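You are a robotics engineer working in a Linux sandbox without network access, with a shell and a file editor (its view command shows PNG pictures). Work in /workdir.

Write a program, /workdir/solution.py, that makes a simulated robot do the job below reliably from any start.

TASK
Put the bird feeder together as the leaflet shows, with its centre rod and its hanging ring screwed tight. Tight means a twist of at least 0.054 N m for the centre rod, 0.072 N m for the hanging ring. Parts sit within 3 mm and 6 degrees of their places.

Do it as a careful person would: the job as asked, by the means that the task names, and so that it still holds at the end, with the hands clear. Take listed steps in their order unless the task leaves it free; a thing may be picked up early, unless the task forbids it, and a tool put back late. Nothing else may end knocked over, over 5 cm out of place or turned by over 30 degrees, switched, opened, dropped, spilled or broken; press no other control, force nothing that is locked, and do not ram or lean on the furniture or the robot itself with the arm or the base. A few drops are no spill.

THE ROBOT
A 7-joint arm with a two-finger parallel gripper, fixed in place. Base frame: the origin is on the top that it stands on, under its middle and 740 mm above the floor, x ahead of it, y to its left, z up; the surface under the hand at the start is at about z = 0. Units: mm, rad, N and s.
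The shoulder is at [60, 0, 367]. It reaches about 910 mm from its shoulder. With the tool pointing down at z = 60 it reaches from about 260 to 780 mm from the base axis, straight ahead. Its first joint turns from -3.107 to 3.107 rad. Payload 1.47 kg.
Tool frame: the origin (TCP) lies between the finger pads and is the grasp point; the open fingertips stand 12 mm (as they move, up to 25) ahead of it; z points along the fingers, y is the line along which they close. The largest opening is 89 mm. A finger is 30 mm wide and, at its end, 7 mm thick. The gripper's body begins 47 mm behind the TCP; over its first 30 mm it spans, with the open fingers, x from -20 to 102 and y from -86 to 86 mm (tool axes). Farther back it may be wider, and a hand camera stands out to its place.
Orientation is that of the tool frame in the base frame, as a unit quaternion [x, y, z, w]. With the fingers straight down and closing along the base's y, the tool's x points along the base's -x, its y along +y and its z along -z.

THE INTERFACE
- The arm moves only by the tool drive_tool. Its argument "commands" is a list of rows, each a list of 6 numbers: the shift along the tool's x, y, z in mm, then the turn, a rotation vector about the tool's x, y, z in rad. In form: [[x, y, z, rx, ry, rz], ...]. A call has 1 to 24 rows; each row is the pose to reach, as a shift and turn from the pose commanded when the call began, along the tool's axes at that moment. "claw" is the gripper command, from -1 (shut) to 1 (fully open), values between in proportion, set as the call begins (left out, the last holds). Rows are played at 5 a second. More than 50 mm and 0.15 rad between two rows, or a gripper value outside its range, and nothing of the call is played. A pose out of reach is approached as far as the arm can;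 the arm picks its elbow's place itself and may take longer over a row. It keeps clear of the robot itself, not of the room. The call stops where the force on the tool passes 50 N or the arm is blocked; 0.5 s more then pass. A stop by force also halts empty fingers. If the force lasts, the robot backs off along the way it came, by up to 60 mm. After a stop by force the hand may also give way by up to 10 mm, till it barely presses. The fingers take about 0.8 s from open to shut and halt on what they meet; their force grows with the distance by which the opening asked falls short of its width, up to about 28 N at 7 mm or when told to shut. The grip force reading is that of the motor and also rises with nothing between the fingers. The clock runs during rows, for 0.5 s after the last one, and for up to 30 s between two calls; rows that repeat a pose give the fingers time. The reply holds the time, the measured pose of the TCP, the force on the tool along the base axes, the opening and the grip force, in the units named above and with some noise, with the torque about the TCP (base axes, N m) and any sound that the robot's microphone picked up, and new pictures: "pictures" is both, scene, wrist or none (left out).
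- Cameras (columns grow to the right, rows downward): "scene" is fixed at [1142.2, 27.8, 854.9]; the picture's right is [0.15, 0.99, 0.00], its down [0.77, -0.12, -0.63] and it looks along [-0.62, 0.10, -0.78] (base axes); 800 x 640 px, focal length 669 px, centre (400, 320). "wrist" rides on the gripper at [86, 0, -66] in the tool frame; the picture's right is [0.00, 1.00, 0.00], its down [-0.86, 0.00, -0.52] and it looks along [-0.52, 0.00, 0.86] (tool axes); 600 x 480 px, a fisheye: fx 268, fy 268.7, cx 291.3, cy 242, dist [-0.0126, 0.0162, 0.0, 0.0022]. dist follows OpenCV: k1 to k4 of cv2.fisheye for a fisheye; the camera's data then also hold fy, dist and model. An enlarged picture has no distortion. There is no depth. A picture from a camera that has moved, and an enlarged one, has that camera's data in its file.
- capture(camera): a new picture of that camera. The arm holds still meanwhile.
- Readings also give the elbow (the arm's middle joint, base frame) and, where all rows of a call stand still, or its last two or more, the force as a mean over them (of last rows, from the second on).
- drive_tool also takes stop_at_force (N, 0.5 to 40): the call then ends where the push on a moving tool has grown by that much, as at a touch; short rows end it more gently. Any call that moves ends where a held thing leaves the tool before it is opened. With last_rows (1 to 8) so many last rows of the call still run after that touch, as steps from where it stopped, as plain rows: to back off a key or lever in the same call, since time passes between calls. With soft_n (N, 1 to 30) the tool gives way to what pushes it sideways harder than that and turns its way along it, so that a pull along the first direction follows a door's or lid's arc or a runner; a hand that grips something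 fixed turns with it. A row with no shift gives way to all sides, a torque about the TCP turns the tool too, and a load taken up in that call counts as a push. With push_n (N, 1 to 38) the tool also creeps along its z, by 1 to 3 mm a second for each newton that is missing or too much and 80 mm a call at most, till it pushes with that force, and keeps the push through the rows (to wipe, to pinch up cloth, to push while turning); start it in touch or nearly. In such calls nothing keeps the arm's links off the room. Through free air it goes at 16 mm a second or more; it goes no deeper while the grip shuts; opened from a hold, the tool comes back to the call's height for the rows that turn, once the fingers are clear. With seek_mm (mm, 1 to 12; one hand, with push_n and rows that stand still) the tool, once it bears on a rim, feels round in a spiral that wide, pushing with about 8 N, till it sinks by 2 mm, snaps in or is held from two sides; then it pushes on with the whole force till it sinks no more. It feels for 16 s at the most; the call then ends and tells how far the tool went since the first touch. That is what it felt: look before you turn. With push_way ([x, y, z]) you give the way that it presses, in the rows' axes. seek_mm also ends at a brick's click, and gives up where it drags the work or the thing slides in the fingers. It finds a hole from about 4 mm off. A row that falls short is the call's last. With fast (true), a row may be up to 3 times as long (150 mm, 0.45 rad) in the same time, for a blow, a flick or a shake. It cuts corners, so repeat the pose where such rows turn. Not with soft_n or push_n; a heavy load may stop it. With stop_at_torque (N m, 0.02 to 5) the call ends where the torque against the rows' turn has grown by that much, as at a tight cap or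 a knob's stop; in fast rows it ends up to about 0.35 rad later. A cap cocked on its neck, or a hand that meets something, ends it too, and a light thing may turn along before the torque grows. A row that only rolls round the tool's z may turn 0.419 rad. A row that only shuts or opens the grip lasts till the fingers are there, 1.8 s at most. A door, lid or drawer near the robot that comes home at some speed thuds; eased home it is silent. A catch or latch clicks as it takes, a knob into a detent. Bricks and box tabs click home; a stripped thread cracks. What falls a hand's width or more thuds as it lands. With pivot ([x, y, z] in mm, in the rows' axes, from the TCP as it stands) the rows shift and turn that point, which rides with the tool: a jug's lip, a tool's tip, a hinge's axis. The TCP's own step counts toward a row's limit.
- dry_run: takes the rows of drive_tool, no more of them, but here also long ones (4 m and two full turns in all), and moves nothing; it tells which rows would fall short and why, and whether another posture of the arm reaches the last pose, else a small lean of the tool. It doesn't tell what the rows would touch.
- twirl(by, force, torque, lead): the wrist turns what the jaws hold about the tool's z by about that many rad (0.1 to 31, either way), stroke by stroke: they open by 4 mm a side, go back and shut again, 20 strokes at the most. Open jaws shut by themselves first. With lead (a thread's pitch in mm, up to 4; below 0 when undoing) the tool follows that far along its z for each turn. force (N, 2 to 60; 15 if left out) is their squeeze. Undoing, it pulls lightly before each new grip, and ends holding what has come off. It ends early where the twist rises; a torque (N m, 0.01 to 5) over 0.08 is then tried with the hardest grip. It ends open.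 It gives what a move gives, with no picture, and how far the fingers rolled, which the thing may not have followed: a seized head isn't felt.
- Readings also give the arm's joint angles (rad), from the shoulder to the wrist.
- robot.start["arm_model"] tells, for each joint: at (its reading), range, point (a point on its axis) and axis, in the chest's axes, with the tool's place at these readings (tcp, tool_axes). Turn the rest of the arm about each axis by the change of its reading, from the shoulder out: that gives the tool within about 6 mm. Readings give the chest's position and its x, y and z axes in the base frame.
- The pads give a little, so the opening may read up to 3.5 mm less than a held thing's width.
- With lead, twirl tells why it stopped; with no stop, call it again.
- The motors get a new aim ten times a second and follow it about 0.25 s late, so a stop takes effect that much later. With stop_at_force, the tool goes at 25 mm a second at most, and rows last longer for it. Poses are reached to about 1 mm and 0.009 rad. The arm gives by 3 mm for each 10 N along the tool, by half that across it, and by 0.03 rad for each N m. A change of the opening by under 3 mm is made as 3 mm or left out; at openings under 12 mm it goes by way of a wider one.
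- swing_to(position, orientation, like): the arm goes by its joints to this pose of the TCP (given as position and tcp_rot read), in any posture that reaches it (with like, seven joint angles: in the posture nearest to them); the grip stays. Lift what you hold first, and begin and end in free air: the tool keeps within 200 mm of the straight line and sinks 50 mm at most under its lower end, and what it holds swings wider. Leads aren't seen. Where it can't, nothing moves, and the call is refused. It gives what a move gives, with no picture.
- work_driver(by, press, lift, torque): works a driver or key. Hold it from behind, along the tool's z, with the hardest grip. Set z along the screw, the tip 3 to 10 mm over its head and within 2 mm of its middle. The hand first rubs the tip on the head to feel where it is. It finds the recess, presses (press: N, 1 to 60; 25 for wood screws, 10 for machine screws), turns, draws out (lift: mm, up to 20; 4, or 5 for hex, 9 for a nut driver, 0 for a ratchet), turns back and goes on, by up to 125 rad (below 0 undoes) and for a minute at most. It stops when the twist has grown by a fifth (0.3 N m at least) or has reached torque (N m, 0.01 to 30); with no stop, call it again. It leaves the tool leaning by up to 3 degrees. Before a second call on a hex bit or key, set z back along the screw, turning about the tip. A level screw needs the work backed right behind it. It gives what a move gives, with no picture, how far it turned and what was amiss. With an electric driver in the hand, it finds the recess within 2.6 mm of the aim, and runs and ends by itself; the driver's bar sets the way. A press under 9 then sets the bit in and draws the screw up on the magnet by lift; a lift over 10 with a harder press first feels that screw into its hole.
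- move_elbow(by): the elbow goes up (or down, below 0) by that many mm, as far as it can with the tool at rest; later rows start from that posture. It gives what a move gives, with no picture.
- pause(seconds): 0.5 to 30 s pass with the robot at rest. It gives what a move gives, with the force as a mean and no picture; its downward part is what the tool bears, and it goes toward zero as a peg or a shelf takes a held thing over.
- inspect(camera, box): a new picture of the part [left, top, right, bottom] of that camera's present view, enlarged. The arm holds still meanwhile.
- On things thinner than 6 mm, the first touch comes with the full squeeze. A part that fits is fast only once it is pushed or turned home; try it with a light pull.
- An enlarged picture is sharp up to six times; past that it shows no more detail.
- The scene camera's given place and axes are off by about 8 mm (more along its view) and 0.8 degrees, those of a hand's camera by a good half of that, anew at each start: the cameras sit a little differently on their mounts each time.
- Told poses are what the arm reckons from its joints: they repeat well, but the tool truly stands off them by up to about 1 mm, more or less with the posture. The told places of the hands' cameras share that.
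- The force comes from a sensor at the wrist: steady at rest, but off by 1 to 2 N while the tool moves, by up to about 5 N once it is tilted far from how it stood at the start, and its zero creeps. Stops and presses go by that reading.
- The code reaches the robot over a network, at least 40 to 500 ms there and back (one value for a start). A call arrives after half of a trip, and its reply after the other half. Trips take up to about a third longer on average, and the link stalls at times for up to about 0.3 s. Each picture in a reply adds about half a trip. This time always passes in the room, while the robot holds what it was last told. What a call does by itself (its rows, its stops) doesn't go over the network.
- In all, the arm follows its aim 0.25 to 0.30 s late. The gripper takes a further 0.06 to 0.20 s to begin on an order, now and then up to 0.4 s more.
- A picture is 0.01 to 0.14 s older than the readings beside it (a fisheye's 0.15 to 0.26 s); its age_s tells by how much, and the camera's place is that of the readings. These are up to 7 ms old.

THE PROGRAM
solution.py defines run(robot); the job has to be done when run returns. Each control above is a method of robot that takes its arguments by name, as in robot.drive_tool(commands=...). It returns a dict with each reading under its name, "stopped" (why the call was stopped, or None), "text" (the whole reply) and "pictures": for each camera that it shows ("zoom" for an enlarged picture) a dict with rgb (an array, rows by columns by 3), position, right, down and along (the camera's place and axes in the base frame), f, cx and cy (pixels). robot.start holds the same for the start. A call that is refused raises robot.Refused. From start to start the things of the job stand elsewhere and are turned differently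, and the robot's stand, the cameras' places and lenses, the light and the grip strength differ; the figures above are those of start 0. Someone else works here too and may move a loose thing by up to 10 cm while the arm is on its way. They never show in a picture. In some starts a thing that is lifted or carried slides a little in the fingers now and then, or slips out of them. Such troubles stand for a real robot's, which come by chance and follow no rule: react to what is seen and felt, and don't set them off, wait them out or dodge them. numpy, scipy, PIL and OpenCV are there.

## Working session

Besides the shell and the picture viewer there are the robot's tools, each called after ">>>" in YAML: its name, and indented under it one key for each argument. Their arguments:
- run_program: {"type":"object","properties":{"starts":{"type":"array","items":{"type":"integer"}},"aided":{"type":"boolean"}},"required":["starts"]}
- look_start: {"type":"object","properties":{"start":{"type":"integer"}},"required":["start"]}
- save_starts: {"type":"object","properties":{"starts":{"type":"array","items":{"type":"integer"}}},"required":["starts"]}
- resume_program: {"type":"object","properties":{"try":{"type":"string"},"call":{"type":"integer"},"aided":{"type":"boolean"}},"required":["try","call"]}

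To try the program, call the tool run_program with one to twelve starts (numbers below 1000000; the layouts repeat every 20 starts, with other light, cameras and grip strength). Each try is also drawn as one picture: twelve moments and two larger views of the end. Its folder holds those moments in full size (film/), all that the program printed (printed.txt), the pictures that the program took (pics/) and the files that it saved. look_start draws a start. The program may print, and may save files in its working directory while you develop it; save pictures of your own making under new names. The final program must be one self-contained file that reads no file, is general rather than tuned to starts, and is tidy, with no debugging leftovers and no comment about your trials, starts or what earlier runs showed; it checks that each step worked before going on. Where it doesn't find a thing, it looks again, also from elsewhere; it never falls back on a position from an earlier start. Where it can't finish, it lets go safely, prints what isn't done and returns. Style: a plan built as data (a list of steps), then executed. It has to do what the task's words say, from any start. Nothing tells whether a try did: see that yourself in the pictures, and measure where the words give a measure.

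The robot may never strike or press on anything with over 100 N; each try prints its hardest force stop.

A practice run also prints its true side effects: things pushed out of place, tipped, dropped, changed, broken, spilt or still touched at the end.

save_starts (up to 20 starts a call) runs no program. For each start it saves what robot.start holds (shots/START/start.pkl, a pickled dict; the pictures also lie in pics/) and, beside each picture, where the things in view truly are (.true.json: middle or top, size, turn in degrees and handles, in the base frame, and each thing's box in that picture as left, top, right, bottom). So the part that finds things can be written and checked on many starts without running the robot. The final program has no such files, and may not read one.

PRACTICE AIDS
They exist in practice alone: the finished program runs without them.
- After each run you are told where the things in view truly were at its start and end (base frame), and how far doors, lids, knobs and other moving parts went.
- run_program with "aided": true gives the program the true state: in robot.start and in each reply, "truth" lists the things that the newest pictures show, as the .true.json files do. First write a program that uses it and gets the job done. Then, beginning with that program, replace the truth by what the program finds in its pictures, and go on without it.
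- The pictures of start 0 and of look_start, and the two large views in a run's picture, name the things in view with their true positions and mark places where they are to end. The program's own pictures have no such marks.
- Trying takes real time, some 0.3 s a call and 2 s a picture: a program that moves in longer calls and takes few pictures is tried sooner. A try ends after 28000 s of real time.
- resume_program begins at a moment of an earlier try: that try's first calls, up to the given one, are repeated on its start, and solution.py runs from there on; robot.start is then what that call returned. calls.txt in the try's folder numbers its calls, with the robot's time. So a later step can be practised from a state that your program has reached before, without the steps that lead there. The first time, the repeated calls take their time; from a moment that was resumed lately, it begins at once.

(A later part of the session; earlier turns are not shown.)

```bash
cd /workdir; ls; wc -l src/*.py dev/*.py
```

```text
b
build.sh
dev
pics
runs
shots
solution.py
src
start0
   264 src/a_geom.py
   285 src/b_shapes.py
   314 src/c_vision.py
   247 src/d_arm.py
   212 src/e_sight.py
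   220 src/f_job.py
     6 src/z_run.py
    57 dev/cal1.py
    28 dev/e1.py
    29 dev/e2.py
    18 dev/e3.py
    13 dev/e4.py
    14 dev/e5.py
    44 dev/hook.py
    85 dev/lib0.py
    16 dev/m1.py
    24 dev/m2.py
    33 dev/m3.py
    12 dev/m4.py
    14 dev/m5.py
    92 dev/meas.py
    15 dev/mont.py
     9 dev/t1.py
    34 dev/t2.py
     6 dev/t3.py
    16 dev/t4.py
    33 dev/t5.py
    20 dev/t6.py
    24 dev/t7.py
    37 dev/tools.py
    17 dev/x1.py
  2238 total
```

```bash
cd /workdir; cat src/a_geom.py src/b_shapes.py
```

```text
"""Assembles the bird feeder in the order of its leaflet.

The hand camera is calibrated on the feeder base. Every part is found by fitting
its outline to pictures, measured again in the fingers, set in its place by
sight and touch, and checked there. Units: mm, rad, N. Poses are 4 x 4 matrices.
"""
import copy
import functools
import itertools
from dataclasses import dataclass

import cv2
import numpy as np
from scipy.optimize import least_squares
from scipy.spatial import ConvexHull
from scipy.spatial.transform import Rotation

rad = np.radians
norm = np.linalg.norm
inv = np.linalg.inv
UP = np.array([0.0, 0.0, 1.0])
QUARTERS = [k * np.pi / 2 for k in range(4)]


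class Trouble(Exception):
    """A step did not work; the message says what was seen or felt."""


# ---------------------------------------------------------------- geometry

def turn(vector):
    return cv2.Rodrigues(np.array(vector, float))[0]


def turn_of(matrix):
    return Rotation.from_matrix(matrix[:3, :3]).as_rotvec()


def pose(position=(0, 0, 0), rotation=(0, 0, 0)):
    """A pose from a position and a rotation matrix or rotation vector."""
    result = np.eye(4)
    result[:3, :3] = rotation if np.ndim(rotation) == 2 else turn(rotation)
    result[:3, 3] = position
    return result


def spin(angle):
    return pose(rotation=(0, 0, angle))


def carry(frame, points):
    return np.asarray(points, float) @ frame[:3, :3].T + frame[:3, 3]


def shifted(frame, shift):
    return pose(frame[:3, 3] + shift, frame[:3, :3])


def raised(frame, height):
    return shifted(frame, height * UP)


def heading(frame):
    return np.arctan2(frame[1, 0], frame[0, 0])


def lean(frame):
    """The angle between a frame's z and the vertical."""
    return np.arccos(np.clip(frame[2, 2], -1, 1))


def apart(a, b):
    return norm(a[:3, 3] - b[:3, 3])


def wrap(angle, period=2 * np.pi):
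    return (angle + period / 2) % period - period / 2


def unit(vector):
    return vector / (norm(vector, axis=-1, keepdims=True) + 1e-12)


def around(axis, count):
    """Unit vectors evenly spread around an axis."""
    axis = unit(np.asarray(axis, float))
    first = unit(np.cross(axis, (0, 1, 0) if abs(axis[1]) < 0.9 else (1, 0, 0)))
    angles = np.arange(count) * 2 * np.pi / count
    return np.outer(np.cos(angles), first) + np.outer(np.sin(angles), np.cross(axis, first))


def along(a, b, step, margin=0.0):
    """Points on the line from a to b, a margin clear of its ends."""
    length = norm(b - a)
    margin = min(margin, length / 3)
    count = max(2, int(np.ceil((length - 2 * margin) / step)) + 1)
    return a + np.outer(np.linspace(margin, length - margin, count), unit(b - a))


def corners(low, high):
    return np.array(list(itertools.product(*zip(low, high))), float)


def pointing_down(yaw, pitch=0.0, roll=0.0):
    """Tool axes with x along yaw; pitch swings the fingers toward x, roll about x."""
    return turn((0, 0, yaw)) @ np.diag([1.0, -1, -1]) @ turn((0, pitch, 0)) @ turn((roll, 0, 0))


class Solid:
    """A convex lump: its bounding planes and points along its edges."""

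    def __init__(self, vertices):
        hull = ConvexHull(vertices)
        self.planes = np.unique(hull.equations.round(5), axis=0)
        self.centre = (vertices.min(0) + vertices.max(0)) / 2
        self.radius = norm(vertices - self.centre, axis=1).max()
        self.vertices = vertices
        points = []
        for face, others in enumerate(hull.neighbors):
            for k, other in enumerate(others):
                if other > face and hull.equations[face, :3] @ hull.equations[other, :3] < 0.9999:
                    a, b = vertices[np.delete(hull.simplices[face], k)]
                    points.append(along(a, b, max(4.0, self.radius / 20)))
        self.points = np.unique(np.vstack(points).round(2), axis=0)

    def distance(self, points):
        return (points @ self.planes[:, :3].T + self.planes[:, 3]).max(1)

    def hides(self, points, eye):
        depth = points @ self.planes[:, :3].T + self.planes[:, 3] + 0.2
        slope = (eye - points) @ self.planes[:, :3].T
        crossing = -depth / np.where(abs(slope) < 1e-9, 1e-9, slope)
        enters = np.where(slope < 0, crossing, 0).max(1)
        leaves = np.where(slope >= 0, crossing, 1).min(1)
        return np.maximum(enters, 0) < np.minimum(leaves, 1)


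class Shape:
    """A rigid thing: convex lumps and the edges that show in a picture. Parts can lie on its floor."""

    def __init__(self, clear=False, floor=-np.inf):
        self.clear, self.floor = clear, floor
        self.solids, self.lines, self.circles, self.flanks = [], [], [], []

    def lump(self, vertices):
        self.solids.append(Solid(np.asarray(vertices, float)))

    def block(self, low, high, frame=np.eye(4), seen=True):
        points = carry(frame, corners(low, high))
        self.lump(points)
        if seen:
            self.lines += [(points[i], points[i | bit]) for i in range(8) for bit in (1, 2, 4) if not i & bit]

    def square(self, low, high, z, frame=np.eye(4)):
        points = carry(frame, corners((*low, z), (*high, z)))[[0, 2, 6, 4]]
        self.lines += list(zip(points, np.roll(points, 1, 0)))

    def circle(self, centre, radius, axis=UP):
        self.circles.append((np.array(centre, float), radius, unit(np.array(axis, float))))

    def round(self, a, b, radius, radius_b=None, rims=(True, True)):
        """A cylinder or cone from a to b."""
        a, b = np.array(a, float), np.array(b, float)
        radius_b = radius if radius_b is None else radius_b
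        ring = around(b - a, 16)
        self.lump(np.r_[a + radius * ring, b + radius_b * ring])
        self.flanks.append((a, b, radius, radius_b))
        for shown, centre, size in zip(rims, (a, b), (radius, radius_b)):
            if shown:
                self.circle(centre, size, b - a)

    def vertices(self):
        return np.vstack([solid.vertices for solid in self.solids])

    def centre(self):
        return (self.vertices.min(0) + self.vertices.max(0)) / 2

    def radius(self):
        return norm(self.vertices - self.centre, axis=1).max()

    def balls(self):
        return np.array([s.centre for s in self.solids]), np.array([s.radius for s in self.solids])

    def core(self):
        """Some points spread through the inside."""
        points = np.random.default_rng(0).uniform(self.vertices.min(0), self.vertices.max(0), (600, 3))
        return points[np.min([solid.distance(points) for solid in self.solids], 0) < -0.7][:30]

    def outline(self, eye, step):
        """Points on the edges, with their directions, for an eye in the shape's frame."""
        lines = list(self.lines)
        for a, b, radius, radius_b in self.flanks:
            axis = unit(b - a)
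            height = (eye - a) @ axis
            out = eye - a - height * axis
            cosine = (radius + (radius_b - radius) * height / norm(b - a)) / (norm(out) + 1e-9)
            if abs(cosine) < 1:
                for side in (-1, 1):
                    way = cosine * unit(out) + side * np.sqrt(1 - cosine ** 2) * np.cross(axis, unit(out))
                    lines.append((a + radius * way, b + radius_b * way))
        points = [along(a, b, step, 1.0) for a, b in lines]
        ways = [np.tile(unit(b - a), (len(p), 1)) for (a, b), p in zip(lines, points)]
        for centre, radius, axis in self.circles:
            ring = around(axis, max(12, int(2 * np.pi * radius / step)))
            points.append(centre + radius * ring)
            ways.append(np.cross(axis, ring))
        return np.vstack(points), np.vstack(ways)

    def hides(self, points, eye):
        """Which points the shape hides from an eye, all in its own frame."""
        hidden = np.zeros(len(points), bool)
        sight = unit(points - eye)
        for solid in self.solids:
            near = ~hidden & (norm(np.cross(sight, solid.centre - eye), axis=1) < solid.radius)
            if near.any():
                hidden[near] = solid.hides(points[near], eye)
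        return hidden


@dataclass
class Body:
    shape: Shape
    pose: np.ndarray

    @property
    def centre(self):
        return carry(self.pose, self.shape.centre)

    @property
    def vertices(self):
        return carry(self.pose, self.shape.vertices)

    def hides(self, points, eye):
        back = inv(self.pose)
        return self.shape.hides(carry(back, points), carry(back, eye))

    def distance(self, points):
        local = carry(inv(self.pose), points)
        return np.min([solid.distance(local) for solid in self.shape.solids], 0)


def gap_between(a, b, limit):
    """The room between two bodies, counted up to a limit."""
    if norm(a.centre - b.centre) - a.shape.radius - b.shape.radius > limit:
        return limit
    there = inv(b.pose) @ a.pose
    back = inv(there)
    (centres_a, radii_a), (centres_b, radii_b) = a.shape.balls, b.shape.balls
    rough = norm(carry(there, centres_a)[:, None] - centres_b, axis=2) - radii_a[:, None] - radii_b
    for i, j in zip(*np.nonzero(rough < limit)):
        one, other = a.shape.solids[i], b.shape.solids[j]
        if other.distance(carry(there, one.centre[None]))[0] - one.radius > limit:
            continue
        if one.distance(carry(back, other.centre[None]))[0] - other.radius > limit:
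            continue
        limit = min(limit, other.distance(carry(there, one.points)).min(),
                    one.distance(carry(back, other.points)).min())
    return limit


# ---------------------------------------------------------------- the things
# A part's frame lies in the middle of its foot, with z up as it stands in the feeder.

TRAY_FLOOR, TRAY_RIM = 4.0, 11.0
SOCKET, SOCKET_TOP, BASE_FLOOR = 40.0, 26.0, 8.0
LEDGE, LEDGE_TOP, PIN = 83.0, 22.0, 28.0
STUD_TOP, ROD_FOOT = 24.0, 14.0


def base_shape():
    shape = Shape(floor=BASE_FLOOR)
    shape.block((-73, -73, 0), (73, 73, BASE_FLOOR), seen=False)
    for side in map(spin, QUARTERS):
        shape.block((72, -73, 0), (75, 73, 26), side, seen=False)
        shape.block((74, -38, 0), (91, 38, LEDGE_TOP), side)
        shape.block((SOCKET - 11.3, SOCKET - 11.3, BASE_FLOOR - 1), (SOCKET + 11.3, SOCKET + 11.3, SOCKET_TOP), side)
        shape.square((SOCKET - 9.3,) * 2, (SOCKET + 9.3,) * 2, SOCKET_TOP, side)
        for y in (-PIN, PIN):
            shape.circle(carry(side, (LEDGE, y, LEDGE_TOP)), 3.4)
    shape.round((0, 0, BASE_FLOOR), (0, 0, ROD_FOOT), 5, rims=(False, True))
    shape.round((0, 0, ROD_FOOT), (0, 0, STUD_TOP - 1), 3, rims=(False, False))
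    shape.circle((0, 0, STUD_TOP), 2)
    return shape


def rod_shape():
    shape = Shape()
    shape.round((0, 0, 0), (0, 0, 147), 5)
    shape.round((0, 0, 147), (0, 0, 157), 3, rims=(False, False))
    shape.circle((0, 0, 158), 2.2)
    return shape


def funnel_shape(radius, brim, neck, shoulder, top):
    shape = Shape()
    shape.round((0, 0, 0), (0, 0, brim), radius, rims=(False, False))
    shape.round((0, 0, brim), (0, 0, shoulder), radius, neck)
    shape.round((0, 0, shoulder), (0, 0, top), neck, rims=(False, True))
    shape.circle((0, 0, top), 5.6)
    return shape


def post_shape():
    shape = Shape()
    shape.block((-4.2, -4.2, 0), (4.2, 4.2, 100), seen=False)
    for side in map(spin, QUARTERS):
        shape.block((2.2, 2.2, 0), (7.9, 7.9, 100), side, seen=False)
        path = carry(side, [(7.9, 2.2, 0), (7.9, 7.9, 0), (2.2, 7.9, 0)])
        shape.lines += [(point, point + 100 * UP) for point in path]
        shape.lines += [(path[k] + z * UP, path[k + 1] + z * UP) for k in (0, 1) for z in (0, 100)]
        for z in (0, 100):
            notch = carry(side, [(7.9, 2.2, z), (4.2, 2.2, z), (4.2, -2.2, z), (7.9, -2.2, z)])
            shape.lines += list(zip(notch, notch[1:]))
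    return shape


def pane_shape():
    shape = Shape(clear=True)
    shape.block((-35.5, -1.5, 0), (35.5, 1.5, 80))
    return shape


def perch_shape():
    shape = Shape()
    shape.round((-43.6, 0, 36), (43.6, 0, 36), 6)
    for x in (-PIN, PIN):
        shape.round((x, 0, 0), (x, 0, 31), 3, rims=(True, False))
    return shape


def frame_shape():
    shape = Shape()
    shape.block((-52.3, -52.3, 0), (52.3, 52.3, 11.5))
    shape.round((0, 0, 11.5), (0, 0, 23), 10.7, rims=(False, True))
    shape.circle((0, 0, 23), 5.6)
    for side in map(spin, QUARTERS):
        shape.square((5, 5), (32.6, 32.6), 11.5, side)
    return shape


def washer_shape():
    shape = Shape()
    shape.round((0, 0, 0), (0, 0, 6.5), 15)
    shape.circle((0, 0, 6.5), 5.6)
    shape.circle((0, 0, 0), 5.6)
    return shape


def ring_shape():
    shape = Shape()
    shape.round((0, 0, 0), (0, 0, 14), 11.5)
    shape.round((0, 0, 14), (0, 0, 17.5), 11.5, 8.5, rims=(False, False))
    loop = (0, 0, 30) + 12.6 * around((0, 1, 0), 14)
    for a, b in zip(loop, np.roll(loop, 1, 0)):
        shape.round(a, b, 2.5, rims=(False, False))
    return shape


def tray_shape(low, high):
    shape = Shape(floor=TRAY_FLOOR)
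    (x0, y0), (x1, y1) = low, high
    shape.block((x0, y0, 0), (x1, y1, TRAY_FLOOR), seen=False)
    for a, b in (((x0, y0), (x1, y0 + 4)), ((x0, y1 - 4), (x1, y1)), ((x0, y0), (x0 + 4, y1)), ((x1 - 4, y0), (x1, y1))):
        shape.block((*a, 0), (*b, TRAY_RIM), seen=False)
    for x in (x0, x1):
        shape.lines.append((np.array([x, y0 + 12, TRAY_RIM]), np.array([x, y1 - 12, TRAY_RIM])))
    for y in (y0, y1):
        shape.lines.append((np.array([x0 + 12, y, TRAY_RIM]), np.array([x1 - 12, y, TRAY_RIM])))
    return shape


HOLDERS = {
    "rod": [pose((193.5, 0, TRAY_FLOOR))],
    "post": [pose((48 * k, 0, TRAY_FLOOR)) for k in range(4)],
    "pane": [pose((167.6, 73.6 + 47 * k, TRAY_FLOOR)) for k in range(4)],
    "perch": [pose((29.9, 73.6 + 47 * k, TRAY_FLOOR)) for k in range(4)],
}
HOLDER_DEPTH = {"rod": 25.0, "post": 12.0, "pane": 14.0, "perch": 14.0}


def rack_shape():
    """The tray with the holders; its frame lies in the first post's holder."""
    shape = tray_shape((-31.2, -49.7), (225.8, 246))
    for kind, half in (("post", (11, 11)), ("pane", (39, 5)), ("perch", (37.9, 7.8))):
        for holder in HOLDERS[kind]:
            shape.block((-half[0], -half[1], -1), (*half, HOLDER_DEPTH[kind]), holder)
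    foot = HOLDERS["rod"][0][:3, 3]
    shape.round(foot, foot + HOLDER_DEPTH["rod"] * UP, 8.7)
    return shape


def leaflet_shape():
    """The standing leaflet; its frame lies in the middle of its lower edge."""
    shape = Shape()
    foot, top, back = (np.array([[-208.0, y, z], [208.0, y, z]]) for y, z in ((0, 0), (140, 267), (200, 0)))
    shape.lump(np.r_[foot, top, back])
    shape.lines += [(foot[0], foot[1]), (foot[0], top[0]), (foot[1], top[1]), (top[0], top[1])]
    sheet = pose((0, -1, 0), (np.arctan2(267, 140), 0, 0))
    shape.square((-186, 196), (-110, 240), 0, sheet)
    shape.square((122, 19), (182, 79), 0, sheet)
    return shape


def stand_shape():
    """The robot's own stand and column, in the base frame."""
    shape = Shape()
    shape.block((-155, -130, 70), (147, 222, 102), seen=False)
    shape.round((0, 0, 0), (0, 0, 70), 100, rims=(False, False))
    shape.round((60, 0, 102), (60, 0, 420), 60, rims=(False, False))
    return shape


def mast_shape():
    shape = Shape()
    shape.round((-108, 172, 102), (-108, 172, 1000), 30)
    return shape


def fingertip(opening):
    """How far the fingertips stand ahead of the TCP: they swing on links."""
    return np.sqrt(55.0 ** 2 - (opening / 2 - 9) ** 2) - 30.0


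@functools.lru_cache(None)
def hand_shape(opening, camera=True):
    shape = Shape()
    tip, inner = fingertip(opening), opening / 2
    for side in (spin(0), spin(np.pi)):
        rim = [(x * sign, z) for sign in (-1, 1) for x, z in ((15.5, tip - 39), (15.5, tip - 3), (12.5, tip))]
        shape.lump(carry(side, [(x, y, z) for x, z in rim for y in (inner, inner + 7)]))
        shape.block((-8.5, inner + 6, tip - 42), (8.5, inner + 13.5, tip - 8), side, seen=False)
        links = [(inner + 6, tip - 40), (inner + 20, tip - 40), (min(inner + 52, 87), tip - 62),
                 (min(inner + 52, 87), tip - 82), (45, -85), (12, -46)]
        shape.lump(carry(side, [(x, y, z) for y, z in links for x in (-14, 14)]))
    shape.lump(np.r_[corners((-25, -51, -47), (25, 51, -46)), corners((-37, -51, -150), (37, 51, -149))])
    shape.block((-57, -16, -120), (-30, 16, -78), seen=False)
    if camera:
        shape.lump([(x, y, z) for x, z in ((30, -128), (30, -110), (85, -95), (80, -86)) for y in (-6, 6)])
        shape.lump([(x, y, z) for x, z in ((73, -76), (95, -64), (108, -86), (86, -99)) for y in (-14, 14)])
    return shape


SHAPES = {
    "base": base_shape(), "rod": rod_shape(), "cone": funnel_shape(27, 2.5, 9.5, 20.5, 34), "post": post_shape(),
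    "pane": pane_shape(), "perch": perch_shape(), "frame": frame_shape(), "roof": funnel_shape(77.8, 2, 12.8, 22, 40),
    "washer": washer_shape(), "ring": ring_shape(), "rack": rack_shape(), "tray": tray_shape((-128.5, -148.5), (128.5, 148.5)),
    "leaflet": leaflet_shape(), "stand": stand_shape(), "mast": mast_shape(),
}


# Red and blue against green, and the brightness, as logarithms counted from the table's: usual values and spread.
COLOURS = {
    "base": ((-0.42, -0.4, 0), (0.2, 0.16, 9)), "frame": ((-0.32, -0.33, -0.45), (0.13, 0.13, 0.5)),
    "cone": ((0.26, -1.0, -0.1), (0.1, 0.3, 0.6)), "ring": ((0.34, -0.95, -0.45), (0.12, 0.35, 0.6)),
    "post": ((0.43, -0.39, -0.55), (0.09, 0.1, 0.45)), "roof": ((0.67, -0.63, -0.5), (0.15, 0.16, 0.7)),
    "perch": ((0.26, -0.37, -0.1), (0.06, 0.08, 0.4)), "washer": ((0.07, -0.02, -1.05), (0.1, 0.13, 0.3)),
    "rod": ((0.08, -0.12, -0.3), (0.13, 0.18, 0.5)), "pane": ((0, -0.04, -0.05), (0.06, 0.09, 0.35)),
}


# ---------------------------------------------------------------- grips and the plan

@dataclass
class Grip:
    """The tool's pose in the part's frame. A makeshift grip only serves to stand the part up."""
    tool: np.ndarray
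    width: float
    cost: float
    makeshift: bool


def grips(point, width, yaws=(0,), pitches=(0,), rolls=(0,), pad=(0, 6), cost=0.0, makeshift=False):
    """Grips that put a point of the part on a point of the pads; angles in degrees.

    pad tells how far that point lies toward the pads' low corner, and behind their tips.
    """
    made = []
    for yaw, pitch, roll in itertools.product(yaws, pitches, rolls):
        axes = pointing_down(*rad([yaw, pitch, roll]))
        tool = pose(np.array(point) - axes @ (-pad[0] * np.sign(pitch), 0, fingertip(width) - pad[1]), axes)
        made.append(Grip(tool, width, cost + (abs(pitch) + abs(roll)) / 30 + 0.1 * (pitch < 0), makeshift))
    return made


def either(*angles):
    return [sign * angle for angle in angles for sign in (1, -1)]


@dataclass
class Kind:
    """How a kind of part is handled: the turns that leave it the same, its tilts at rest, its grips."""
    turns: list
    tilts: tuple
    grips: list


ANY_TURN = list(np.arange(24) * np.pi / 12)
OUTWARD = either(15, 25, 33, 40, 48)
KINDS = {
    "rod": Kind(ANY_TURN, (0, 90), grips((0, 0, 135), 10, pad=(0, 12))
                + grips((0, 0, 105), 10, pitches=either(45, 60), pad=(-11, 4), makeshift=True)),
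    "cone": Kind(ANY_TURN, (0, 119), grips((0, 0, 27), 19, pitches=either(38, 44, 52, 58), pad=(3, 4))
                 + grips((0, 0, 27), 19, pitches=(0, *OUTWARD), pad=(8, 4), makeshift=True)),
    "post": Kind(QUARTERS, (0, 90), grips((0, 0, 90), 15.8, pad=(0, 10)) + grips((0, 0, 88), 15.8, pitches=OUTWARD, pad=(6, 8))
                 + grips((0, 0, 72), 15.8, pitches=either(40, 50, 60), pad=(-11, 6))),
    "pane": Kind([0, np.pi], (0, 90), grips((0, 0, 72), 3, pitches=either(28, 33, 40, 48), pad=(4, 7))
                 + grips((0, 0, 58), 71, yaws=(90,), pitches=either(45, 55), pad=(-14, 1.7), makeshift=True)),
    "perch": Kind([0, np.pi], (0, 85), grips((0, 0, 36), 12, pitches=(0, *either(15, 30)), rolls=either(14, 20, 26), pad=(6, 8))
                  + [grip for x in (-PIN, PIN) for grip in
                     grips((x, 0, 21.5), 6, yaws=(90,), pitches=either(45, 55), pad=(-12.2, 3.3), makeshift=True)]),
    "frame": Kind(QUARTERS, (0,), grips((0, 0, 18), 21.4, yaws=range(0, 90, 15), pitches=(0, *OUTWARD), pad=(10.5, 4.2))),
    "roof": Kind(ANY_TURN, (0,), grips((0, 0, 31), 25.6, pitches=(0, *OUTWARD), pad=(8, 5))),
    "washer": Kind(ANY_TURN, (0,), grips((0, 0, 4.5), 30, pitches=(0, *OUTWARD), pad=(12.5, 2.6))),
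    "ring": Kind([0, np.pi], (0, 108), grips((0, 0, 30), 5, pad=(0, 9))
                 + grips((0, 0, 8), 23, yaws=either(0, 12, 24), pitches=(0, *OUTWARD), pad=(10, 4), makeshift=True)
                 + grips((0, 0, 7), 23, yaws=(90,), pitches=either(50, 60), pad=(-11, 5), makeshift=True)),
}


@dataclass
class Step:
    """A part goes to its seat in the base's frame, down through a mouth at that height."""
    name: str
    seat: np.ndarray
    mouth: float
    twist: float = 0.0


def on_each_side(kind, seat, mouth):
    return [Step(f"{kind} {k + 1}", spin(side) @ seat, mouth) for k, side in enumerate(QUARTERS)]


ROD_TOP = ROD_FOOT + 158
PLAN = [
    Step("rod 1", pose((0, 0, ROD_FOOT)), STUD_TOP, twist=0.085),
    Step("cone", pose((0, 0, BASE_FLOOR)), ROD_TOP),
    *on_each_side("post", pose((SOCKET, SOCKET, BASE_FLOOR)), SOCKET_TOP),
    *on_each_side("pane", pose((0, SOCKET, SOCKET_TOP)), BASE_FLOOR + 100),
    *on_each_side("perch", pose((0, LEDGE, 6)), LEDGE_TOP),
    Step("frame", pose((0, 0, 102)), ROD_TOP),
    Step("roof", pose((0, 0, 114)), ROD_TOP),
    Step("washer", pose((0, 0, 154)), ROD_TOP),
    Step("ring", pose((0, 0, 161)), ROD_TOP, twist=0.1),
]
```

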